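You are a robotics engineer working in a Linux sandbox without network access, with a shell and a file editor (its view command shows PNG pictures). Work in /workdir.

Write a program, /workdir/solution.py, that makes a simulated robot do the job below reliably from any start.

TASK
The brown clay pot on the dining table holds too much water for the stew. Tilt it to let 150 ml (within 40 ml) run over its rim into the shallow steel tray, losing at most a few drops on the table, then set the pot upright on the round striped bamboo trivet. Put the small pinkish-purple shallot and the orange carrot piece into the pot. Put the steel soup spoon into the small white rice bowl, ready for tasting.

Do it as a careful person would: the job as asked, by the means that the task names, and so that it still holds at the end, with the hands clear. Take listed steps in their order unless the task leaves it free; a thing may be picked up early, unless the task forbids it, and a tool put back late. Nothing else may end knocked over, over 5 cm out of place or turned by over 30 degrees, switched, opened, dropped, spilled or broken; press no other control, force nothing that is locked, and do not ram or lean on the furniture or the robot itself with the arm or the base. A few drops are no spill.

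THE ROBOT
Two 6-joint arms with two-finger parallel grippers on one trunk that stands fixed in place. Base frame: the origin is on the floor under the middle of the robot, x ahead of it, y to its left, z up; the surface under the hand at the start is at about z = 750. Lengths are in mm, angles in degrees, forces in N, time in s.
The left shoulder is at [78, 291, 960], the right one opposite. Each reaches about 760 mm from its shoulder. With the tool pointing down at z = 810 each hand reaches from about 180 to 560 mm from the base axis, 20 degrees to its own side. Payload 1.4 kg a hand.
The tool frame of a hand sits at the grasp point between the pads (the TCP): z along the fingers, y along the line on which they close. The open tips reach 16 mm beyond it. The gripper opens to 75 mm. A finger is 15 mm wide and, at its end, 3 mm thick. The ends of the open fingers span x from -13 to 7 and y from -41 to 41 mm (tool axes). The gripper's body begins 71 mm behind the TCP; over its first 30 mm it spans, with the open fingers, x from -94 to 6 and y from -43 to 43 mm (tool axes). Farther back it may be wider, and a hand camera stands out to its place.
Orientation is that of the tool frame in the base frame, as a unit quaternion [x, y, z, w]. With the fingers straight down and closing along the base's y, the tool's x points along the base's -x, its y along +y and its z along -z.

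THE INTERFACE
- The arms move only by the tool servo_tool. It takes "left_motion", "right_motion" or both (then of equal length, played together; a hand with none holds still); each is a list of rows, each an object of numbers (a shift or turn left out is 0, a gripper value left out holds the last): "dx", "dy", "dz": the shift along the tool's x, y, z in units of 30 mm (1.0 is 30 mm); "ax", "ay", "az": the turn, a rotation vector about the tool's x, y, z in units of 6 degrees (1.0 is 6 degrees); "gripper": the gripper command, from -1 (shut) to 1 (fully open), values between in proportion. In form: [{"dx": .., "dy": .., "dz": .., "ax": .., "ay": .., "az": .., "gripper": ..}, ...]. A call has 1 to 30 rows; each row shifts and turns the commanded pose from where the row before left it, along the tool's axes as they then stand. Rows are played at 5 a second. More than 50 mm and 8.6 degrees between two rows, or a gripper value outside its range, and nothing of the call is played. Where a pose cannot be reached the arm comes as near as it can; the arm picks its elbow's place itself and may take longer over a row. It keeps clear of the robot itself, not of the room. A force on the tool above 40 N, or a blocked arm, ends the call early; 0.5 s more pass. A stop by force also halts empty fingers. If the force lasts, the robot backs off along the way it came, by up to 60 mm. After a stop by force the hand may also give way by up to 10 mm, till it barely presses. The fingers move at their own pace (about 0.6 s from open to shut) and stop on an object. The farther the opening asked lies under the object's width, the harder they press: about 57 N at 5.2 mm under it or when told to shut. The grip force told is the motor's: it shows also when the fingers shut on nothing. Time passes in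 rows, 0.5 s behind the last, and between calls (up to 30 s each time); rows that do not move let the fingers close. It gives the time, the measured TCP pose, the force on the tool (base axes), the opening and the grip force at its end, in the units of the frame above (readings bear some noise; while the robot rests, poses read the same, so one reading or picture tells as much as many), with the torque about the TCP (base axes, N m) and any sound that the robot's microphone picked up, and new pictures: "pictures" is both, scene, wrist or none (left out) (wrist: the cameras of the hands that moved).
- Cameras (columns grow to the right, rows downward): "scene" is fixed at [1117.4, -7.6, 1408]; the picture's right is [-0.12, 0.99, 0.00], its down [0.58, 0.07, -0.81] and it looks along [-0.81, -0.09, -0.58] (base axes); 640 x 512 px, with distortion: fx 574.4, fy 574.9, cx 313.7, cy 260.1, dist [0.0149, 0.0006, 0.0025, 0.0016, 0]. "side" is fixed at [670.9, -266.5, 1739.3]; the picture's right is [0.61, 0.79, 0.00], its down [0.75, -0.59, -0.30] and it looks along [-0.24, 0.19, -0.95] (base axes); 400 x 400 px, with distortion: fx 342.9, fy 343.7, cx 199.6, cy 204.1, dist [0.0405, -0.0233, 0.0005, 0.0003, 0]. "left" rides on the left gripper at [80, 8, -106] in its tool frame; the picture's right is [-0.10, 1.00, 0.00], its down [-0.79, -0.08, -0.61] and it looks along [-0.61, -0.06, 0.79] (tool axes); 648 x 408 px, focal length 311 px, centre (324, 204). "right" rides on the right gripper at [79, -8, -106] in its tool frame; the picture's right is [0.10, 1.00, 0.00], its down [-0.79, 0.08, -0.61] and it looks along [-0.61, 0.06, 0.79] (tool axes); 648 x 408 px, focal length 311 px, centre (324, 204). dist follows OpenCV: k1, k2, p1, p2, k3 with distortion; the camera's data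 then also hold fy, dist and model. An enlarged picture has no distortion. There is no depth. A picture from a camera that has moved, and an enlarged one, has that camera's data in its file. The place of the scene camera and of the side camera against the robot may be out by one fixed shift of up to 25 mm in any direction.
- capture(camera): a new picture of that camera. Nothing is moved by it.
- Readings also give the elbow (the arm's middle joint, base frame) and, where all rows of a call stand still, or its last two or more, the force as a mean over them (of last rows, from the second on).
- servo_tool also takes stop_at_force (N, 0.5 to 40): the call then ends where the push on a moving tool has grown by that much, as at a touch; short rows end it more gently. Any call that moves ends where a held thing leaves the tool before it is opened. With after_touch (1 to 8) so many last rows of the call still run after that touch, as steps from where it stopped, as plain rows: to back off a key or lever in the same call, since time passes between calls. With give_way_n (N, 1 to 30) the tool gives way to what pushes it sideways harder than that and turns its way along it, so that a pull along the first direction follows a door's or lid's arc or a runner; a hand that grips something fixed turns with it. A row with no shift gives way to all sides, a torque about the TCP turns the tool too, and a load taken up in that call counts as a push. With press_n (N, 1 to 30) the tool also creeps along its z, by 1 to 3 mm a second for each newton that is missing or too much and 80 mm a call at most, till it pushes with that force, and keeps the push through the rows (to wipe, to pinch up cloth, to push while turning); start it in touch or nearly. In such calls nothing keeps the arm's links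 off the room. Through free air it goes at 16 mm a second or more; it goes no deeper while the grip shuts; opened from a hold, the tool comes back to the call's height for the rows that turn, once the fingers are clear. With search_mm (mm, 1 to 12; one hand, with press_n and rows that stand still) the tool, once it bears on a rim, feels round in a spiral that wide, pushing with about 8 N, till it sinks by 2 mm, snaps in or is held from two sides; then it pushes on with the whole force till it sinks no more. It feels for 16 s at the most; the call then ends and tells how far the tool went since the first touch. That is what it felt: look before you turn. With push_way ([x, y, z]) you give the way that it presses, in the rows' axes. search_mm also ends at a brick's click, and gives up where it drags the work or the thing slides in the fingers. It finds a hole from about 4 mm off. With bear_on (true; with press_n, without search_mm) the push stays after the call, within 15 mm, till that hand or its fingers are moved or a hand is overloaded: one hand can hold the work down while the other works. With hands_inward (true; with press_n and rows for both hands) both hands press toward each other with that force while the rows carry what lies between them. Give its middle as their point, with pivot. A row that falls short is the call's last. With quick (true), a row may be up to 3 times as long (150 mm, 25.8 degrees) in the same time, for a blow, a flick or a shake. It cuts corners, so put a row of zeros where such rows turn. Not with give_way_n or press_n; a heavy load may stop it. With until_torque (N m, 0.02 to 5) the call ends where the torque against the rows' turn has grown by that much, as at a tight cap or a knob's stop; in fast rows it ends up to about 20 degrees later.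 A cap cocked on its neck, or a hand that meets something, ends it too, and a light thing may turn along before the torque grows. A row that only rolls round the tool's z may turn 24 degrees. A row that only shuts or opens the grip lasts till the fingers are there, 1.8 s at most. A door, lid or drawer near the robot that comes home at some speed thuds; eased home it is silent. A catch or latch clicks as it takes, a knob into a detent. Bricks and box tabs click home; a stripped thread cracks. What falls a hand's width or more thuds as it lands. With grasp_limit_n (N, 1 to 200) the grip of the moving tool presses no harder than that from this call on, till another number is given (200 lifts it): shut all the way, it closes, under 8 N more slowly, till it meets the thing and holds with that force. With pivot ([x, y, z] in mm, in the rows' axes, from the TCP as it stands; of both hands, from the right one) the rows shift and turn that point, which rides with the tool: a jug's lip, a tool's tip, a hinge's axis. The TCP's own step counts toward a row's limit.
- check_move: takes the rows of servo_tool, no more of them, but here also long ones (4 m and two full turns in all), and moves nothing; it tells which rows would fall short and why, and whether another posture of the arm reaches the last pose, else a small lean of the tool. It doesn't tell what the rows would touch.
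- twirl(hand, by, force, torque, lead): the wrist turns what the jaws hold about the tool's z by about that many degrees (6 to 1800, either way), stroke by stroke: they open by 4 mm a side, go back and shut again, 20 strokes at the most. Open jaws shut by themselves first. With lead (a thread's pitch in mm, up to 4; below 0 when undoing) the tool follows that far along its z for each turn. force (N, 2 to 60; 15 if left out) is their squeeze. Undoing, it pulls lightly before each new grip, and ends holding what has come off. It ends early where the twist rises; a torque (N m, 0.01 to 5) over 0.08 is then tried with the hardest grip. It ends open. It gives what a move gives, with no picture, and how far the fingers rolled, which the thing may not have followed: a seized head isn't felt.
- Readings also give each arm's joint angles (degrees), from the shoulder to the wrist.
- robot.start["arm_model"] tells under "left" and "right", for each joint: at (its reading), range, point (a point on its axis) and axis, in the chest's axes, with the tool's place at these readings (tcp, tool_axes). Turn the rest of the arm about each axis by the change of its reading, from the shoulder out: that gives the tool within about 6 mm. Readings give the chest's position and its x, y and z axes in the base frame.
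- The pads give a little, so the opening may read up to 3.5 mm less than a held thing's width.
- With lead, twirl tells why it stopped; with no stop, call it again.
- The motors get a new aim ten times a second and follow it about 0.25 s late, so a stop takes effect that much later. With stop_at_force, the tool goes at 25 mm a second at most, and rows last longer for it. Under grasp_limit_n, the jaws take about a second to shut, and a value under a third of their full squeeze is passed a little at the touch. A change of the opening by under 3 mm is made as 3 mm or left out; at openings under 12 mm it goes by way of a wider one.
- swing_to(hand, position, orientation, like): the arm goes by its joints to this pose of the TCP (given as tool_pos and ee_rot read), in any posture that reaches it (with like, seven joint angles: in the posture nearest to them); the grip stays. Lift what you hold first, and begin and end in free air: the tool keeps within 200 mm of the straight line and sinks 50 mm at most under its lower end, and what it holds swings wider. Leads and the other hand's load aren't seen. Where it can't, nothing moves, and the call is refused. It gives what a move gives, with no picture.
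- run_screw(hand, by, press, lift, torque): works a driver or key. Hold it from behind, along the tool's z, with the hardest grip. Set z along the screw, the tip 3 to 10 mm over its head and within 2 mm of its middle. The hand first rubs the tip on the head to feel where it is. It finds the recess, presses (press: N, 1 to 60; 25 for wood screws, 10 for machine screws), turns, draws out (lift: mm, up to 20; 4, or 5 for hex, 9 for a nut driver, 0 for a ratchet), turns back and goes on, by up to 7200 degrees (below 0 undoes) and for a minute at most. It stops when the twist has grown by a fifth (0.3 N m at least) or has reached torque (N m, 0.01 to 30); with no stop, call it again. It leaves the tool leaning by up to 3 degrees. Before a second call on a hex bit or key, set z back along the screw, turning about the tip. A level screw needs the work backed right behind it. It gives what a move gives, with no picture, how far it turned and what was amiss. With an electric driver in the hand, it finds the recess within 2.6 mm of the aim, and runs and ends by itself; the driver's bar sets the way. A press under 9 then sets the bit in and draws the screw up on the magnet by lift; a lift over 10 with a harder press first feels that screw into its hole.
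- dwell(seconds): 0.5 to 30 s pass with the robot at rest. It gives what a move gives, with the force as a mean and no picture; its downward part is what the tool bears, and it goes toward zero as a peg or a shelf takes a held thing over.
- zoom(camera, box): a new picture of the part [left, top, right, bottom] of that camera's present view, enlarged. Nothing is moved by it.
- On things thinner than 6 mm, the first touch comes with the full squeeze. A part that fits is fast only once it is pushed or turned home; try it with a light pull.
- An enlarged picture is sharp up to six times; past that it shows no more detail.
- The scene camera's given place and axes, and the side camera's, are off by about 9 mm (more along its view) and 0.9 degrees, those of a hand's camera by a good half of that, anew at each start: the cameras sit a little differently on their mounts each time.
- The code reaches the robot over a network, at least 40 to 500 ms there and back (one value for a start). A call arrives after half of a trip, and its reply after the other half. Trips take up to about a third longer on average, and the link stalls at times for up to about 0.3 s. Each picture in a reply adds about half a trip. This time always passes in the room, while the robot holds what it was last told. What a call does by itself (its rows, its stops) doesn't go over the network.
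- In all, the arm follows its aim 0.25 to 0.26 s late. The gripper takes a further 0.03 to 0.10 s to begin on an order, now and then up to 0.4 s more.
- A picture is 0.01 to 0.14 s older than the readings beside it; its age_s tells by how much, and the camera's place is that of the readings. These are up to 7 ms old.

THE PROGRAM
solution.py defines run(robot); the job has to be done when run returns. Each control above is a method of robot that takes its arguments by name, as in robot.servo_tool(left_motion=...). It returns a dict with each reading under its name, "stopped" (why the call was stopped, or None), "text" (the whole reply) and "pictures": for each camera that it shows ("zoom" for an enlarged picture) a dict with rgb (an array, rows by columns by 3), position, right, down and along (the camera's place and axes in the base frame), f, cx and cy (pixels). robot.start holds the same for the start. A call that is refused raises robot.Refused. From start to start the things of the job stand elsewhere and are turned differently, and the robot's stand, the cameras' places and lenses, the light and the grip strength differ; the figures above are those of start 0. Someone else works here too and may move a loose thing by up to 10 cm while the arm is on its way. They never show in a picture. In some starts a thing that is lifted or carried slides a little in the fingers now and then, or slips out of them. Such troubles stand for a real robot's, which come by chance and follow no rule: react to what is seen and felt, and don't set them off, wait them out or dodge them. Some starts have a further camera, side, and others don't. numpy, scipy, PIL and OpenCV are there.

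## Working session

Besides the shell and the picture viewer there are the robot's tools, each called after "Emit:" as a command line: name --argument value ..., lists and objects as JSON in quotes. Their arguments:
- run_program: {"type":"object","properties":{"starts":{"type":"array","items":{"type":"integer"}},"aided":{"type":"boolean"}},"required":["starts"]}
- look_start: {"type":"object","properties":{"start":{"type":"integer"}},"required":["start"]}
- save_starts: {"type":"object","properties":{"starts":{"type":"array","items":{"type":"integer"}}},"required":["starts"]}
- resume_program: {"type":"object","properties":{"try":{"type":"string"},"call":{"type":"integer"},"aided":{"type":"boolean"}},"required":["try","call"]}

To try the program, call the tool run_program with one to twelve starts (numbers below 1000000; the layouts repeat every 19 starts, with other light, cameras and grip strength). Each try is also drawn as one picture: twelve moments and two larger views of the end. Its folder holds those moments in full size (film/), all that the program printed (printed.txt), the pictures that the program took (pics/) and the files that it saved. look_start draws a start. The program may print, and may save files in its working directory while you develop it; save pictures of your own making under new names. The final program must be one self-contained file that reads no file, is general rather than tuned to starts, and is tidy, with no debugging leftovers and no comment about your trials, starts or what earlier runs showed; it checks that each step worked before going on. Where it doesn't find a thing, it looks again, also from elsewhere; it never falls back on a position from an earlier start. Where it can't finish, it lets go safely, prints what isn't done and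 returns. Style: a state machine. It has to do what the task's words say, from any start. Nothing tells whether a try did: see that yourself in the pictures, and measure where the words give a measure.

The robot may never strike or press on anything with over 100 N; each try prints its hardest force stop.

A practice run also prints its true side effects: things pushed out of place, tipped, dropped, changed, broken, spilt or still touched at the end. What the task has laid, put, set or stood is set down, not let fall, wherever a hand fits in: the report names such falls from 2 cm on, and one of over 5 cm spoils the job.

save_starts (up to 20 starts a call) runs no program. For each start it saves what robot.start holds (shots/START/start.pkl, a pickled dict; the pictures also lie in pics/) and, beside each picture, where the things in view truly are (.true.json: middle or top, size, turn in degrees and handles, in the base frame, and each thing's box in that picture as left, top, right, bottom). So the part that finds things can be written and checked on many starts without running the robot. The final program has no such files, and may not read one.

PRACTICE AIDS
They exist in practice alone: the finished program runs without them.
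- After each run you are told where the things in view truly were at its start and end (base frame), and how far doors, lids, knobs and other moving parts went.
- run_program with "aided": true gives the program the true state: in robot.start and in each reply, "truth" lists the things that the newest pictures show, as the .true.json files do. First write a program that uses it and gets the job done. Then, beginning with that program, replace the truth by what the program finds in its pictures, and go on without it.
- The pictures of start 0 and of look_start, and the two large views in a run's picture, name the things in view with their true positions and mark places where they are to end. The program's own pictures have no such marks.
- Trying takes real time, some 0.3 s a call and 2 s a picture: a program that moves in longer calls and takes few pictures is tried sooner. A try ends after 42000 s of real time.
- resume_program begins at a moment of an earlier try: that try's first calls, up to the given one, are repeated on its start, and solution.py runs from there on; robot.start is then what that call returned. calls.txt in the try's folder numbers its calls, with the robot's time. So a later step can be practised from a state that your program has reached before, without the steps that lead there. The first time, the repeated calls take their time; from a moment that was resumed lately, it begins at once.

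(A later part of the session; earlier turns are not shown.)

View /workdir/view/a.png

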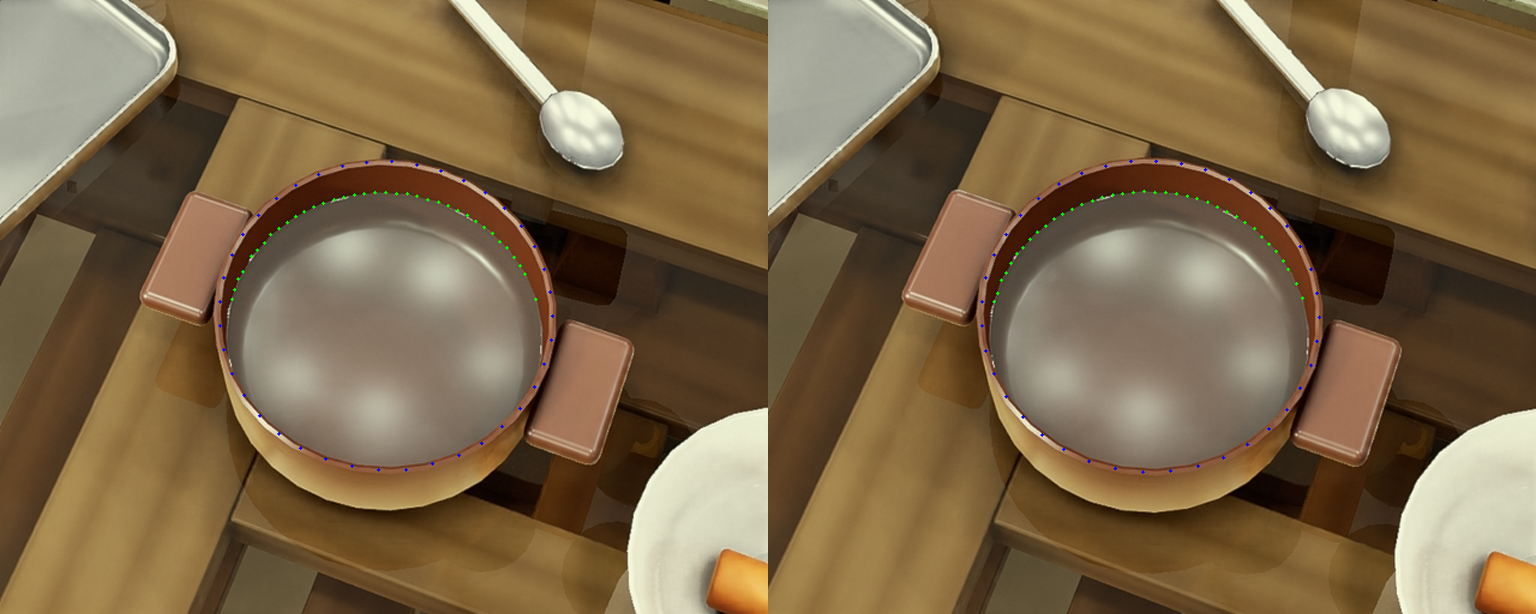

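```bash
cd /workdir/dev; wc -l src/*.py; ls; ls ../runs | tail -20
```

```text
  131 src/10_geometry.py
   79 src/20_kinematics.py
  164 src/30_views.py
   44 src/33_hand.py
  182 src/35_things.py
   61 src/37_food.py
   98 src/39_water.py
  220 src/40_arm.py
  298 src/50_plans.py
  708 src/60_job.py
 1985 total
build.py
core0.py
devhead.py
dry.py
ed.py
exp1.py
exp2.py
exp3.py
geo.py
kin0.py
lib.py
looks.pkl
probe.py
probe2.py
rows.pkl
src
src_010
src_014
src_old
starts.py
t1.py
t10.py
t11.py
t12.py
t13.py
t14.py
t15.py
t16.py
t17.py
t18.py
t19.py
t2.py
t20.py
t21.py
t22.py
t23.py
t24.py
t25.py
t26.py
t27.py
t28.py
t29.py
t3.py
t30.py
t31.py
t32.py
t33.py
t34.py
t35.py
t36.py
t37.py
t38.py
t39.py
t4.py
t40.py
t5.py
t6.py
t7.py
t8.py
t9.py
util.py
v.py
watch.py
wet.py
012_start402
012_start404
012_start405
012_start406
012_start413
012_start414
012_start415
013_start414
014_start418
014_start419
014_start422
014_start426
014_start427
014_start428
014_start429
014_start430
014_start431
014_start433
014_start435
014_start436
```

```bash
cd /workdir/dev; cat src/10_geometry.py src/20_kinematics.py src/30_views.py
```

```text
import contextlib
import itertools
from collections import Counter
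from dataclasses import dataclass
from typing import Callable

import cv2
import numpy as np
from scipy import ndimage, optimize
from scipy.spatial.transform import Rotation

# ----------------------------------------------------------------------------
# Geometry. Poses are 4 x 4 matrices; lengths are in mm and angles in degrees.
# ----------------------------------------------------------------------------

UP = np.array([0.0, 0.0, 1.0])


def unit(v):
    v = np.asarray(v, float)
    return v / np.maximum(np.linalg.norm(v, axis=-1, keepdims=True), 1e-9)


def wrap(angle, period=360):
    return (angle + period / 2) % period - period / 2


def heading(v):
    return np.degrees(np.arctan2(v[..., 1], v[..., 0]))


def ring(angle, radius=1.0, z=0.0):
    a = np.radians(angle)
    return np.stack(np.broadcast_arrays(radius * np.cos(a), radius * np.sin(a), z), -1)


def turn(vector):
    """The pose that turns by a rotation vector (or by each of several)."""
    vector = np.asarray(vector, float)
    out = np.zeros(vector.shape[:-1] + (4, 4))
    matrices = Rotation.from_rotvec(vector.reshape(-1, 3), degrees=True).as_matrix()
    out[..., :3, :3] = matrices.reshape(vector.shape[:-1] + (3, 3))
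    out[..., 3, 3] = 1
    return out


def spin(axis, angle):
    return turn(np.multiply.outer(angle, np.eye(3)["xyz".index(axis)]))


def shift(vector):
    vector = np.asarray(vector, float)
    out = np.tile(np.eye(4), vector.shape[:-1] + (1, 1))
    out[..., :3, 3] = vector
    return out


def place(pose):
    return pose[..., :3, 3]


def attitude(pose):
    return shift(-place(pose)) @ pose


def turn_of(pose):
    return Rotation.from_matrix(pose[:3, :3]).as_rotvec(degrees=True)


def inverse(pose):
    return np.linalg.inv(pose)


def carry(pose, points):
    return np.asarray(points, float) @ pose[:3, :3].T + pose[:3, 3]


def spread_out(poses, body):
    """The points of a body (rows of x, y, z and radius) at each of several poses."""
    return np.einsum("...ij,pj->...pi", poses[..., :3, :3], body[:, :3]) + place(poses)[..., None, :]


def swing(a, b):
    """The shortest turn that takes direction a to direction b."""
    a, b = unit(a), unit(b)
    axis = np.cross(a, b)
    return turn(unit(axis) * np.degrees(np.arctan2(np.linalg.norm(axis), a @ b)))


def tilt_of(pose):
    return np.degrees(np.arccos(np.clip(pose[..., 2, 2], -1, 1)))


def yaw_of(pose):
    return heading(upright(pose)[:3, 0])


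def upright(pose):
    return shift(place(pose)) @ swing(pose[:3, 2], UP) @ attitude(pose)


def raised(pose, height):
    return shift([0, 0, height]) @ pose


def blend(a, b, share):
    """Poses on the straight way from a to b."""
    share = np.asarray(share, float)[..., None]
    rotation = turn(share * turn_of(inverse(a) @ b))
    return shift(place(a) + share * (place(b) - place(a))) @ attitude(a) @ rotation


def apart(a, b):
    return np.linalg.norm(place(a) - place(b)), np.linalg.norm(turn_of(inverse(a) @ b))


def span(a, b):
    """The distance between two poses over the table."""
    return np.linalg.norm((place(a) - place(b))[:2])


def slide(a, b):
    """The level shift that takes pose a to pose b."""
    return shift((place(b) - place(a)) * [1, 1, 0])


def eased(count):
    u = np.arange(1, count + 1) / count
    return u * u * (3 - 2 * u)




# ----------------------------------------------------------------------------
# The arms' build.
# ----------------------------------------------------------------------------

SIGN = {"left": -1, "right": 1}
UPPER_ARM, FOREARM, FOREARM_BEND, WRIST_LINK = 264.0, 252.25, 13.76, 74.0
WRIST_TO_TCP = np.array([44.0, 0.0, 166.3])
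JOINT_LOW = np.array([-100.0, -20.0, 24.0, -80.0, 12.0, -116.0])
JOINT_HIGH = np.array([120.0, 100.0, 150.0, 82.0, 168.0, 116.0])
STIFFNESS = np.array([80.0, 80.0, 80.0, 10.0, 10.0, 10.0]) * 1000    # N mm a radian
SHELF_FRONT, SHELF_MIDDLE, SHELF_HALF = 170.0, 830.0, 30.0           # the shelf that bears the arms
KEPT_CLEAR = np.array([[80, 0, -106, 12], [0, 0, 0, 21], [-44, 0, -75, 67], [-44, 0, -166, 82]], float)


def shoulder(side):
    return np.array([60.0, -300.0 * SIGN[side], 960.0])


def chain(side, joints):
    """The frames of the six joints and of the tool. Joints may be stacked."""
    q, s = np.moveaxis(np.asarray(joints, float), -1, 0), SIGN[side]
    links = [shift(shoulder(side)) @ spin("z", s * q[0]),
             shift([20, 0, 0]) @ spin("y", q[1]),
             shift([0, 0, UPPER_ARM]) @ spin("y", q[2] - FOREARM_BEND),
             shift([0, 0, FOREARM]) @ spin("y", q[3] + FOREARM_BEND),
             shift([0, 0, WRIST_LINK]) @ spin("x", s * (q[4] - 90)),
             spin("z", s * q[5]),
             shift(WRIST_TO_TCP)]
    return list(itertools.accumulate(links, np.matmul))


def tool_at(side, joints):
    return chain(side, joints)[-1]


def joints_for(side, pose):
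    """The joint angles for a tool pose, or for each of several."""
    s, axes = SIGN[side], pose[..., :3, :3]
    wrist = place(pose) - axes @ WRIST_TO_TCP - shoulder(side)
    azimuth = heading(wrist)
    local = spin("z", -azimuth)[..., :3, :3] @ axes
    pitch = np.arctan2(local[..., 0, 2], local[..., 2, 2]) % (2 * np.pi)
    sway = -np.arcsin(local[..., 1, 2].clip(-1, 1))
    roll = np.arctan2(local[..., 1, 0], local[..., 1, 1])
    out = np.hypot(wrist[..., 0], wrist[..., 1]) - 20 - WRIST_LINK * np.sin(pitch)
    up = wrist[..., 2] - WRIST_LINK * np.cos(pitch)
    cosine = (out ** 2 + up ** 2 - UPPER_ARM ** 2 - FOREARM ** 2) / (2 * UPPER_ARM * FOREARM)
    bend = np.arccos(cosine.clip(-1, 1)) - np.maximum(cosine - 1, 0) * 5
    lift = np.arctan2(out, up) - np.arctan2(FOREARM * np.sin(bend), UPPER_ARM + FOREARM * np.cos(bend))
    lift, elbow = np.degrees(lift), np.degrees(bend) + FOREARM_BEND
    return np.stack([s * azimuth, lift, elbow, np.degrees(pitch) - lift - elbow,
                     90 + s * np.degrees(sway), s * np.degrees(roll)], -1)


def off_shelf(points):
    return np.hypot(np.maximum(points[..., 0] - SHELF_FRONT, 0),
                    np.maximum(np.abs(points[..., 2] - SHELF_MIDDLE) - SHELF_HALF, 0))


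def leeway(side, joints):
    """How many degrees the arm is from a joint's limit, or from being held off the shelf."""
    gap = (off_shelf(spread_out(tool_at(side, joints), KEPT_CLEAR)) - KEPT_CLEAR[:, 3]).min(-1)
    return np.minimum(np.minimum(joints - JOINT_LOW, JOINT_HIGH - joints).min(-1), 2 + gap / 2)


def sag(side, joints, weight, point):
    """The degrees by which each joint gives under a weight at a point of the tool frame."""
    frames, s = chain(side, joints), SIGN[side]
    centre = place(frames[-1] @ shift(point))
    torques = [sign * (frame[..., :3, k] * np.cross(UP, centre - place(frame))).sum(-1)
               for frame, k, sign in zip(frames, (2, 1, 1, 1, 0, 2), (s, 1, 1, 1, s, s))]
    return np.degrees(np.stack(torques, -1) * np.asarray(weight)[..., None] / STIFFNESS)


def pointing_down(yaw, lean=0.0, sway=0.0):
    """A tool attitude: the camera looks toward yaw, and the fingers lean that way."""
    return spin("z", yaw) @ spin("y", 180.0 - np.asarray(lean)) @ spin("x", sway)
# ----------------------------------------------------------------------------
# Pictures, and fitting known outlines to them.
# ----------------------------------------------------------------------------


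class View:
    """A picture in Lab colours with its camera. Hidden pixels hold NaN."""

    def __init__(self, picture):
        axes = np.column_stack([picture[k] for k in ("right", "down", "along")])
        self.frame = shift(picture["position"])
        self.frame[:3, :3] = Rotation.from_matrix(axes).as_matrix()
        self.focal = np.array([picture["f"], picture.get("fy", picture["f"])])
        self.centre = np.array([picture["cx"], picture["cy"]]) - 0.5
        self.distortion = picture.get("dist", np.zeros(5))
        rgb = cv2.GaussianBlur(picture["rgb"].astype(np.float32) / 255, (0, 0), 0.6)
        self.lab = cv2.cvtColor(rgb, cv2.COLOR_RGB2LAB)

    def pixel(self, points):
        local = carry(inverse(self.frame), points)
        depth = np.where(local[..., 2] > 10, local[..., 2], np.nan)
        x, y = local[..., 0] / depth, local[..., 1] / depth
        k1, k2, p1, p2, _ = self.distortion
        r2 = x * x + y * y
        gain = np.where(r2 < 4, 1 + k1 * r2 + k2 * r2 * r2, np.nan)
        bent = np.stack([x * gain + 2 * p1 * x * y + p2 * (r2 + 2 * x * x),
                         y * gain + 2 * p2 * x * y + p1 * (r2 + 2 * y * y)], -1)
        return bent * self.focal + self.centre

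    def ray(self, pixel):
        flat = (np.asarray(pixel, float) - self.centre) / self.focal
        return unit(np.insert(flat, 2, 1.0, axis=-1)) @ self.frame[:3, :3].T

    def on_level(self, pixel, z):
        ray, eye = self.ray(pixel), place(self.frame)
        return eye + ray * (z - eye[2]) / ray[..., 2:]

    def hide(self, points):
        """Blanks what lies behind a convex body with these corners."""
        corners = self.pixel(points)
        corners = np.rint(corners[np.isfinite(corners).all(-1)]).astype(np.int32)
        if len(corners) > 2:
            cv2.fillConvexPoly(self.lab, cv2.convexHull(corners), (np.nan,) * 3)

    def colours(self, points):
        """The colours at a grid (rows by columns) of points in the room."""
        grid = np.nan_to_num(self.pixel(points), nan=-9).clip(-9, 9999).astype(np.float32)
        return cv2.remap(self.lab, grid, None, cv2.INTER_LINEAR, borderValue=(np.nan,) * 3)


def ramp(value, low, high):
    """0 up to low, 1 from high on (or the reverse), and 0 for NaN."""
    return np.nan_to_num(np.clip((value - low) / (high - low), 0, 1))


def hue_of(lab):
    return np.degrees(np.arctan2(lab[..., 2], lab[..., 1]))


def chroma_of(lab):
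    return np.hypot(lab[..., 1], lab[..., 2])


def saturation_of(lab):
    return chroma_of(lab) / (lab[..., 0] + 16)


def slid(profiles, steps):
    """Each profile's value that many samples farther along."""
    index = np.arange(profiles.shape[1]) + np.rint(steps).astype(int)
    return profiles[np.arange(len(profiles))[:, None], index.clip(0, profiles.shape[1] - 1)]


def contrast(a, b, half=8.0):
    size = np.nan_to_num(np.linalg.norm(a - b, axis=-1))
    return size / (size + half)


def consensus(evidence, offsets, slopes, spread, slack, draws=1500):
    """The x for which the offsets slopes @ x collect the most evidence.

    Each row of evidence is a search line across an outline. x has a normal
    prior with the given spread. Returns x and the evidence met on each line.
    """
    lines, step = np.arange(len(evidence)), offsets[1] - offsets[0]
    width = 2 * int(slack / step) + 1
    crest = ndimage.maximum_filter1d(evidence, max(width, 3), axis=1)
    tolerant = ndimage.uniform_filter1d(crest, width, axis=1)
    line, column = np.nonzero((evidence == crest) & (evidence > 0.05))
    if len(line) < 8:
        return np.zeros(len(spread)), np.zeros(len(lines))
    prior = np.diag((slack / np.asarray(spread, float)) ** 2)

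    def met(x):
        index = np.rint((x @ slopes.T - offsets[0]) / step).astype(int)
        inside = (index >= 0) & (index < len(offsets))
        return tolerant[lines, index.clip(0, len(offsets) - 1)] * inside

    def worth(x):
        return met(x).mean(-1) * np.exp(-0.01 * ((x / spread) ** 2).sum(-1))

    strength = evidence[line, column]
    odds = strength.astype(float) ** 3
    drawn = np.random.default_rng(0).choice(len(line), (draws, len(spread)), p=odds / odds.sum())
    a, b = slopes[line[drawn]], offsets[column[drawn]]
    across = a.transpose(0, 2, 1)
    x = np.linalg.solve(across @ a + prior, across @ b[..., None])[..., 0]
    x = np.vstack([x[np.argsort(-worth(x))[:12]], np.zeros(len(spread))])

    padded = np.pad(evidence, ((0, 0), (1, 1)), mode="edge")
    before, after = padded[line, column], padded[line, column + 2]
    finer = 0.5 * (after - before) / np.maximum(2 * strength - before - after, 1e-6)
    a, b = slopes[line], offsets[column] + step * finer
    for softness in (2.0, 1.5, 1.0, 1.0, 1.0):
        weight = strength * np.exp(-0.5 * ((x @ a.T - b) / (softness * slack)) ** 2)
        across = a.T * weight[:, None, :]
        x = np.linalg.solve(across @ a + prior / 4, across @ b[:, None])[..., 0]
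    best = x[np.argmax(worth(x))]
    return best, met(best)


class Outline:
    """Points with outward normals in a thing's frame, and how its edge looks."""

    def __init__(self, points, normals, evidence, along=None, far_evidence=None):
        self.points, self.normals, self.evidence, self.far_evidence = points, normals, evidence, far_evidence
        self.along = np.cross(UP, normals) if along is None else along

    def search(self, view, pose, offsets, least_scale):
        """The evidence across each point, how a small motion moves it, and whether it is in view.

        The search lines are foreshortened as the thing's plane is, but to no less than least_scale.
        """
        points, normals = carry(pose, self.points), carry(attitude(pose), self.normals)
        along, eye = carry(attitude(pose), self.along), place(view.frame) - points
        across = unit(np.cross(eye, along))
        gain = (across * normals).sum(-1, keepdims=True)
        across, gain = across * np.sign(gain), np.maximum(np.abs(gain), 0.2)
        scale = np.maximum(gain, least_scale)
        lines = points[:, None] + offsets[:, None] * (scale * across)[:, None]
        profiles = np.mean([view.colours(lines + d * along[:, None]) for d in (-0.8, 0, 0.8)], 0)
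        slopes = np.hstack([across, np.radians(np.cross(points - place(pose), across))]) / scale
        step = (offsets[1] - offsets[0]) * scale / gain
        pixel = np.linalg.norm(eye, axis=-1, keepdims=True) / view.focal[0] / gain
        evidence = self.evidence(profiles, step, pixel)
        if self.far_evidence is not None:
            far = -(eye * normals).sum(-1) > 0.3 * (eye @ pose[:3, 2])
            evidence[far] = self.far_evidence(profiles[far], step[far], pixel[far])
        return evidence, slopes, np.isfinite(profiles[:, len(offsets) // 2, 0])

    def fit(self, views, pose, spread, reach, least=0.7):
        """Refines a pose; spread is its doubt (x, y, z, then turns about them).

        Returns the pose and the share of the outline in view that the pictures
        confirm, where at least the share given is taken to be in view.
        """
        spread = np.maximum(np.asarray(spread, float), 1e-3)
        for length, slack, least_scale in ((reach, 0.4 + reach / 16, 0.75), (5.0, 0.7, 0.6), (2.0, 0.4, 0.4)):
            offsets = np.arange(-length - 4, length + 4, min(slack / 2, 0.28))
            evidence, slopes, seen = zip(*(self.search(view, pose, offsets, least_scale) for view in views))
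            x, met = consensus(np.vstack(evidence), offsets, np.vstack(slopes), spread, slack)
            pose = shift(place(pose) + x[:3]) @ turn(x[3:]) @ attitude(pose)
        confirmed = (met.reshape(len(views), -1).max(0) > 0.3).mean()
        return pose, confirmed / max(np.any(seen, 0).mean(), least)
```

```bash
cd /workdir/dev; cat src/33_hand.py src/35_things.py src/37_food.py src/39_water.py
```

```text
# ----------------------------------------------------------------------------
# The hand's own shape, in the tool frame. A finger's y counts from its pad.
# ----------------------------------------------------------------------------

FINGER_TIP = 16.0
FINGER_FRONT = np.array([[5.5, 2.9, 15.0], [5.5, 7.8, -12.6], [5.5, 24.2, -51.7]])
FINGER_BACK = np.array([[-7.0, 0.0, 14.5], [-47.6, 2.4, -30.3]])
FINGER_END = np.array([[4.5, 0.8, 15.7], [4.5, 2.2, 15.7]])
FINGER_HULL = np.array([[6, -0.5, 17], [6, 4, 17], [-8, -0.5, 16], [-8, 4, 16], [6, -0.5, -66], [6, 26, -50],
                        [6, 26, -66], [-49, 0, -29], [-75, 0, -66], [-75, 26, -66]])
PALM_HULL = np.array(list(itertools.product((-94, 8), (-52, 52), (-60, -80))))


def on_both_fingers(points, width):
    outer = np.asarray(points, float) + [0, width / 2, 0]
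    return outer, outer * [1, -1, 1]


def finger_edge(profiles, step, _):
    inside, outside = slid(profiles, -0.5 / step), slid(profiles, 0.5 / step)
    body = slid(profiles, -1.2 / step)
    dark = ramp(chroma_of(body), 12, 6) * ramp(body[..., 0], 50, 35)
    return contrast(inside, outside) * dark * ramp(outside[..., 0] - inside[..., 0], -8, 0)


def finger_outline(width):
    points, normals, along = [], [], []
    for (a, b), outward, count in ((FINGER_FRONT[:2], (0, 1, 0), 10), (FINGER_FRONT[1:], (0, 1, 0), 14),
                                   (FINGER_BACK, (0, -1, 0), 16), (FINGER_END, (0.6, 0, 0.8), 4)):
        way = np.tile(unit(b - a), (count, 1))
        points += on_both_fingers(a + np.linspace(0.1, 0.9, count)[:, None] * (b - a), width)
        normals += on_both_fingers(unit(outward - way * (way[0] @ outward)), 0)
        along += on_both_fingers(way, 0)
    return Outline(np.vstack(points), np.vstack(normals), finger_edge, np.vstack(along))


def mount_error(picture, hand, width):
    """How the camera sits off its given place, from where it sees the open fingers."""
    view = View(picture)
    view.frame = inverse(hand) @ view.frame
    fingers, support = finger_outline(width).fit([view], np.eye(4), [4, 4, 4, 0.4, 0.4, 0.4], 10)
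    return inverse(fingers) if support > 0.6 else np.eye(4)


# ----------------------------------------------------------------------------
# What the things look like. The frame of each is at the middle of its top.
# ----------------------------------------------------------------------------

TABLE = 750.0
POT_RIM, POT_WALL, POT_HEIGHT = 73.2, 2.7, 60.0
BOWL_RIM, BOWL_HEIGHT = 72.0, 63.0
TRIVET_RIM, TRIVET_HEIGHT = 83.0, 8.0
TRAY_HALF, TRAY_CORNER, TRAY_HEIGHT = np.array([130.0, 90.0, 0.0]), 16.0, 18.0


def clay(lab):
    return ramp(lab[..., 1], 5, 11) * ramp(hue_of(lab), 64, 54) * ramp(hue_of(lab), 5, 20)


def neutral(lab):
    return ramp(chroma_of(lab), 17, 10)


def white(lab):
    return neutral(lab) * ramp(lab[..., 0], 45, 62)


def steel(lab):
    return neutral(lab) * ramp(lab[..., 0], 25, 45)


def maroon(lab):
    return ramp(lab[..., 1], 5, 11) * ramp(hue_of(lab), 52, 40) * ramp(lab[..., 0], 62, 50)


def straw(lab):
    return ramp(lab[..., 2], 12, 22) * ramp(lab[..., 0], 45, 58) * ramp(hue_of(lab), 62, 72)


def widened(plan, size):
    return cv2.dilate(plan.astype(np.float32), np.ones((size, size), np.uint8))


def step_across(profiles, step, pixel):
    """The change of colour at each sample; samples lie step mm apart, and a pixel is that many mm long."""
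    reach = np.maximum(0.55, 0.8 * pixel) / step
    return contrast(slid(profiles, -reach), slid(profiles, reach))


def pot_edge(profiles, step, _):
    """The rim is a narrow band of clay with an edge on both sides."""
    middle = step_across(np.dstack([profiles, 30 * saturation_of(profiles)]), step, 0.0)
    inner, outer = slid(middle, -POT_WALL / 2 / step), slid(middle, POT_WALL / 2 / step)
    band = 0.3 * (inner + outer) + 0.8 * np.sqrt(inner * outer) - 0.4 * middle
    return ramp(profiles[..., 1], 2, 7) * ramp(hue_of(profiles), 68, 55) * band.clip(0)


def far_pot_edge(profiles, step, pixel):
    """Across the pot its deep red wall ends at the lighter rim, which may be too thin to show as a band."""
    band = pot_edge(profiles, step, pixel) * (0.2 + 0.8 * ramp(saturation_of(slid(profiles, -3.2 / step)), 0.25, 0.5))
    wall, edge, rim = (slid(profiles, (reach * pixel - POT_WALL / 2) / step) for reach in (-2.0, -0.8, 0.8))
    lighter = (rim[..., 0] - edge[..., 0]).clip(0)
    ending = np.nan_to_num(lighter / (lighter + 10)) * ramp(saturation_of(wall), 0.25, 0.45) * ramp(hue_of(wall), 64, 54)
    thin = ramp(pixel, 0.7, 1.1)
    return thin * ending + (1 - thin) * band


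def bounded(tint, inset):
    """The edge of a patch of one tint, judged by the colours near it."""
    def evidence(profiles, step, pixel):
        reach = np.maximum(inset, 1.3 * pixel) / step
        inside, outside = tint(slid(profiles, -reach)), tint(slid(profiles, reach))
        return step_across(profiles, step, pixel) * inside * (1 - 0.5 * outside)
    return evidence


def circle(radius, evidence, far_evidence=None):
    angles = np.arange(0, 360, 3.0)
    return Outline(ring(angles, radius), ring(angles), evidence, far_evidence=far_evidence)


def tray_outline():
    points, normals = [], []
    core = TRAY_HALF - [TRAY_CORNER, TRAY_CORNER, 0]
    corners = [core * [x, y, 0] for x, y in ((1, 1), (-1, 1), (-1, -1), (1, -1))]
    for k, corner in enumerate(corners):
        arc = 90.0 * k + np.array([15, 45, 75])
        side = np.linspace(corner, corners[(k + 1) % 4], 28 if k % 2 == 0 else 20)
        normals += [ring(arc), np.tile(ring(90.0 * k + 90), (len(side), 1))]
        points += [np.tile(corner, (3, 1)), side]
    normals = np.vstack(normals)
    return Outline(np.vstack(points) + TRAY_CORNER * normals, normals, bounded(steel, 1.0))


def spoon_outline():
    """The scoop lies at +x, and the handle slopes from it down to the table."""
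    arc = np.linspace(-155, 155, 24)
    points = [ring(arc) * [23.7, 17.8, 0] + [44.3, 0, 0], [[-67.6, y, -5.5] for y in (-3, 0, 3)]]
    normals = [unit(ring(arc) / [23.7, 17.8, 1]), np.tile([-1.0, 0, 0], (3, 1))]
    for side in (-1, 1):
        points.append(np.linspace([-64, 5.3 * side, -5.5], [16, 5.3 * side, -1.0], 14))
        normals.append(np.tile([0, side, 0], (14, 1)))
    return Outline(np.vstack(points), np.vstack(normals), bounded(neutral, 1.2))


def patch(xs, ys):
    return np.array([[x, y, 0.0] for x in xs for y in ys])


@dataclass(frozen=True, eq=False)
class Kind:
    name: str
    height: float           # of its top over the table
    radius: float           # of the circle that holds it
    outline: Outline
    tint: Callable          # how well each place of a plan view has its colour
    tinted: np.ndarray      # points that show that colour
    period: float = 0.0     # the turn after which it looks the same; 0 if round
    grain: float = 3.0      # mm a pixel in the plan view


AROUND = np.arange(0, 360, 15.0)
POT = Kind("pot", POT_HEIGHT, 112, circle(POT_RIM, pot_edge, far_pot_edge),
           lambda plan: widened(clay(plan), 3), ring(AROUND, POT_RIM))
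BOWL = Kind("rice bowl", BOWL_HEIGHT, 73, circle(BOWL_RIM, bounded(white, 1.5)),
            white, ring(AROUND, 58))
TRIVET = Kind("trivet", TRIVET_HEIGHT - 2, 84, circle(TRIVET_RIM, bounded(maroon, 1.5)),
              lambda plan: widened(maroon(plan), 7) * widened(straw(plan), 9),
              np.vstack([ring(AROUND, 62), ring(AROUND[::3], 30)]))
TRAY = Kind("tray", TRAY_HEIGHT, 152, tray_outline(), steel,
            patch(np.linspace(-100, 100, 6), np.linspace(-60, 60, 4)), 180)
SPOON = Kind("spoon", 10.0, 70, spoon_outline(), lambda plan: widened(neutral(plan), 2),
             np.vstack([patch(np.linspace(-58, 14, 9), [0]), patch((32, 44, 56), (-8, 0, 8))]),
             360, 2.0)
SPOON_EDGES = Outline(SPOON.outline.points, SPOON.outline.normals, step_across)      # against the white bowl


def edge_plans(plan, bins=12):
    """For each of some directions, how clearly an edge faces that way near each place."""
    seen = np.isfinite(plan[..., 0])
    lab = np.nan_to_num(plan) * np.float32([1, 1.5, 1.5])
    slope = (cv2.Scharr(lab, -1, 1, 0) + 1j * cv2.Scharr(lab, -1, 0, 1)) / 32
    doubled = (slope ** 2).sum(-1) * ndimage.binary_erosion(seen, np.ones((3, 3)))
    size = np.sqrt(np.abs(doubled))
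    facing = [np.cos(np.angle(doubled) - 2 * np.pi * k / bins).clip(0) ** 3 for k in range(bins)]
    return [cv2.blur(widened(f * size / (size + 4), 3), (3, 3)) for f in facing], seen


def likely_poses(view, kind, middle, half, count=3):
    """Where a thing's outline and colour best match a plan view at the height of middle."""
    margin = int(kind.radius / kind.grain) + 2
    xs, ys = (middle[k] + kind.grain * np.arange(-int(half[k] / kind.grain) - margin,
                                                 int(half[k] / kind.grain) + margin + 1) for k in (0, 1))
    plan = view.colours(np.stack(np.broadcast_arrays(xs, ys[:, None], middle[2]), -1))
    edges, seen = edge_plans(plan)
    edges = [np.where(seen, e, np.float32(0.15)) for e in edges]
    tint = np.where(seen, kind.tint(plan), 0.4).astype(np.float32)

    def mean_over(plans, points):
        cells = margin + np.rint(points[:, :2] / kind.grain).astype(int)
        rows, columns = len(ys) - 2 * margin, len(xs) - 2 * margin
        return sum(p[y:y + rows, x:x + columns] for p, (x, y) in zip(plans, cells)) / len(cells)

    yaws, scores = np.arange(0, kind.period or 1, 5.0), []
    for yaw in yaws:
        turned = spin("z", yaw)
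        bins = np.rint(heading(carry(turned, kind.outline.normals[::2])) / 180 * len(edges)).astype(int)
        scores.append(mean_over([edges[b % len(edges)] for b in bins], carry(turned, kind.outline.points[::2]))
                      * mean_over(itertools.repeat(tint), carry(turned, kind.tinted)))
    best, which = np.max(scores, 0), np.argmax(scores, 0)
    peaks = np.argwhere(best == widened(best, 2 * int(15 / kind.grain) + 1))
    peaks = peaks[np.argsort(-best[tuple(peaks.T)])[:count]]
    return [(shift([xs[x + margin], ys[y + margin], middle[2]]) @ spin("z", yaws[which[y, x]]),
             best[y, x]) for y, x in peaks]


def best_match(view, kind, middle, half, spread, reach, count=3):
    """The likeliest pose of a thing in a picture, and the support for it."""
    best = None, 0.0, 0.0
    for rough, score in likely_poses(view, kind, middle, half, count):
        if score > max(best[1] * best[2], 0.1):
            pose, support = kind.outline.fit([view], rough, spread, reach)
            best = max(best, (pose, support, score), key=lambda match: match[1] * match[2])
    return best
HANDLE_NEAR, HANDLE_FAR, HANDLE_HALF, HANDLE_DROP = 77.0, 107.0, 28.0, 10.0


def handle_turn(view, pot):
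    """By how much the pot's frame must turn for x to point at a handle, and how clear that is."""
    turns = np.arange(0, 360, 3.0)

    def colours(xs, ys):
        points = np.einsum("tij,pj->tpi", spin("z", turns)[:, :3, :3], patch(xs, ys))
        return view.colours(carry(raised(pot, -HANDLE_DROP), points))

    out, across = np.linspace(HANDLE_NEAR + 10, HANDLE_FAR - 5, 4), np.linspace(-20, 20, 6)
    top = colours(out, across)
    tint = (ramp(top[..., 1], 3, 9) * ramp(hue_of(top), 60, 48)).mean(1)
    end = contrast(colours([HANDLE_FAR - 5], across), colours([HANDLE_FAR + 5], across)).mean(1)
    sides = [contrast(colours(out, [s * (HANDLE_HALF - 5)]), colours(out, [s * (HANDLE_HALF + 6)])).mean(1)
             for s in (-1, 1)]
    score = (tint * np.cbrt(end * sides[0] * sides[1])).reshape(2, -1).mean(0)
    best = turns[np.argmax(score)]
    return best, score.max() - score[np.abs(wrap(turns[:len(score)] - best, 180)) > 35].max()


def orange(lab):
    return (chroma_of(lab) > 41) & (np.abs(hue_of(lab) - 64) < 20) & (lab[..., 0] > 28)


def pink(lab):
    return (lab[..., 1] > 14) & (np.abs(hue_of(lab) + 2) < 22)


@dataclass(frozen=True, eq=False)
class Food:
    name: str
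    length: float
    width: float
    tint: Callable

    def sightings(self, view, floor):
        """Poses (x along its length) at which it seems to lie on a floor of that height."""
        mask = cv2.morphologyEx(self.tint(view.lab).astype(np.uint8), cv2.MORPH_OPEN, np.ones((3, 3)))
        count, labels, stats, _ = cv2.connectedComponentsWithStats(mask)
        found = []
        for label in np.nonzero(stats[1:, cv2.CC_STAT_AREA] > 25)[0] + 1:
            spots = cv2.findNonZero((labels == label).astype(np.uint8))
            filled = cv2.fillConvexPoly(np.zeros_like(mask), cv2.convexHull(spots), 1)
            rays = view.ray(cv2.findNonZero(filled)[:, 0])
            weight = (rays @ view.frame[:3, 2]) ** 3
            ray = unit(weight @ rays)
            distance = (floor + self.width / 2 - view.frame[2, 3]) / min(ray[2], -0.2)
            spread, axes = np.linalg.eigh(np.cov(rays.T, aweights=weight))
            width, length = 3.7 * distance * np.sqrt(spread[1:])
            axis = axes[:, 2] - ray * axes[2, 2] / min(ray[2], -0.2)
            solid = len(spots) / len(rays)
            if solid > 0.7 and 0.55 < width / self.width < 1.35 and 0.55 < length / self.length < 1.4:
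                misfit = abs(width / self.width - 1) + abs(length / self.length - 1) + 1 - solid
                found.append((shift(place(view.frame) + distance * ray) @ spin("z", heading(axis)), misfit))
        return [pose for pose, _ in sorted(found, key=lambda item: item[1])]


SHALLOT = Food("shallot", 30.0, 27.5, pink)
CARROT = Food("carrot piece", 47.0, 25.0, orange)
# ----------------------------------------------------------------------------
# The water, in the pot's frame.
# ----------------------------------------------------------------------------

POT_INSIDE, POT_FLOOR, POT_CORNER = 71.3, -56.0, 9.0
POT_OUTSIDE, POT_FOOT = 74.5, 10.0
ROW_TIME = 0.2
WEIR_FLOW = 1.8             # ml a second at one degree beyond the brim


def pot_columns(size=3.0):
    """The inside of the pot as upright columns: the foot of each, and the ml in 1 mm of one."""
    grid = patch(*[np.arange(-72 + size / 2, 72, size)] * 2)
    out = np.hypot(grid[:, 0], grid[:, 1])
    into_corner = np.clip(out - POT_INSIDE + POT_CORNER, 0, POT_CORNER)
    grid[:, 2] = POT_FLOOR + POT_CORNER - np.sqrt(POT_CORNER ** 2 - into_corner ** 2)
    feet = grid[out < POT_INSIDE]
    return feet, np.pi * POT_INSIDE ** 2 / len(feet) / 1000


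COLUMNS, COLUMN_ML = pot_columns()


def depths(level, up):
    """The depth in each column under a surface that meets the pot's axis at that level."""
    return np.maximum(level - COLUMNS[:, :2] @ up[:2] / up[2] - COLUMNS[:, 2], 0)


def volume_under(level, up=UP):
    return depths(level, up).sum() * COLUMN_ML


def level_for(volume, up=UP):
    return optimize.brentq(lambda level: volume_under(level, up) - volume, -200, 200, xtol=0.01)


def water_middle(volume, up):
    depth = depths(level_for(volume, up), up)
    return depth @ (COLUMNS + np.outer(depth / 2, UP)) / depth.sum()


TILTS = np.arange(-5.0, 75.0)
BRIMS = np.array([volume_under(-POT_INSIDE * slope, np.array([-slope, 0, 1])) for slope in np.tan(np.radians(TILTS))])


def brim_tilt(volume):
    """The tilt at which that many ml stand up to the lip."""
    return np.interp(-volume, -BRIMS, TILTS)


def volumes_left(volume, tilts):
    """The ml that remain after each row of tilts. The lip is a weir that widens as the water rises."""
    left = []
    for tilt in tilts:
        for _ in range(4):
            volume -= WEIR_FLOW * max(tilt - brim_tilt(volume), 0) ** 2 * ROW_TIME / 4
        left.append(volume)
    return np.array(left)


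def pour_tilts(start, volume, keep):
    """Rows of tilts for one pour that leaves keep ml. It is brisk, since a slow dribble sprays."""
    def tilts(peak):
        return np.r_[start + (peak - start) * eased(10), np.full(3, peak), peak + (start - peak) * eased(8)]

    return tilts(optimize.brentq(lambda peak: volumes_left(volume, tilts(peak))[-1] - keep, start, 70, xtol=0.02))


def waterline(view, pot):
    """Points where the deep red of the far wall turns grey under water."""
    eye = carry(inverse(pot), place(view.frame))
    around, heights = np.arange(0, 360, 2.0), np.arange(-1.0, POT_FLOOR + 3, -0.25)
    facing = unit(eye * [1, 1, 0] - ring(around, POT_INSIDE))
    around = around[(facing * ring(around)).sum(-1) < -0.35]
    wall = view.colours(carry(pot, ring(around[:, None], POT_INSIDE, heights)))
    rich = saturation_of(wall)
    above = slid(ndimage.minimum_filter1d(np.nan_to_num(rich, nan=0), 5, axis=1), -6)
    below = slid(ndimage.maximum_filter1d(np.nan_to_num(rich, nan=1), 9, axis=1), 8)
    evidence = ramp(above - below, 0.04, 0.3) * ramp(below, 0.42, 0.28)
    points = []
    for angle, colours, row in zip(around, wall, evidence):
        peak = int(np.argmax(ndimage.uniform_filter1d(row, 5)))
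        first = max(peak - 8, 0)
        change = np.linalg.norm(np.diff(colours[first:peak + 9], axis=0), axis=-1) ** 4
        if row[peak] > 0.3 and change.sum() > 0:
            edge = first + 0.5 + np.average(np.arange(len(change)), weights=change)
            points.append(ring(angle, POT_INSIDE, heights[0] - 0.25 * edge))
    return np.reshape(points, (-1, 3))


def water_seen(view, pot, up=UP):
    """The ml in the pot by the waterline in a picture; None if it is unclear."""
    levels = waterline(view, pot) @ up / up[2]
    if len(levels) < 15:
        return None
    middle = levels[np.argmax((np.abs(levels - levels[:, None]) < 1.5).sum(1))]
    agreeing = levels[np.abs(levels - middle) < 2.5]
    return volume_under(np.median(agreeing), up) if len(agreeing) > max(12, len(levels) / 2) else None
```

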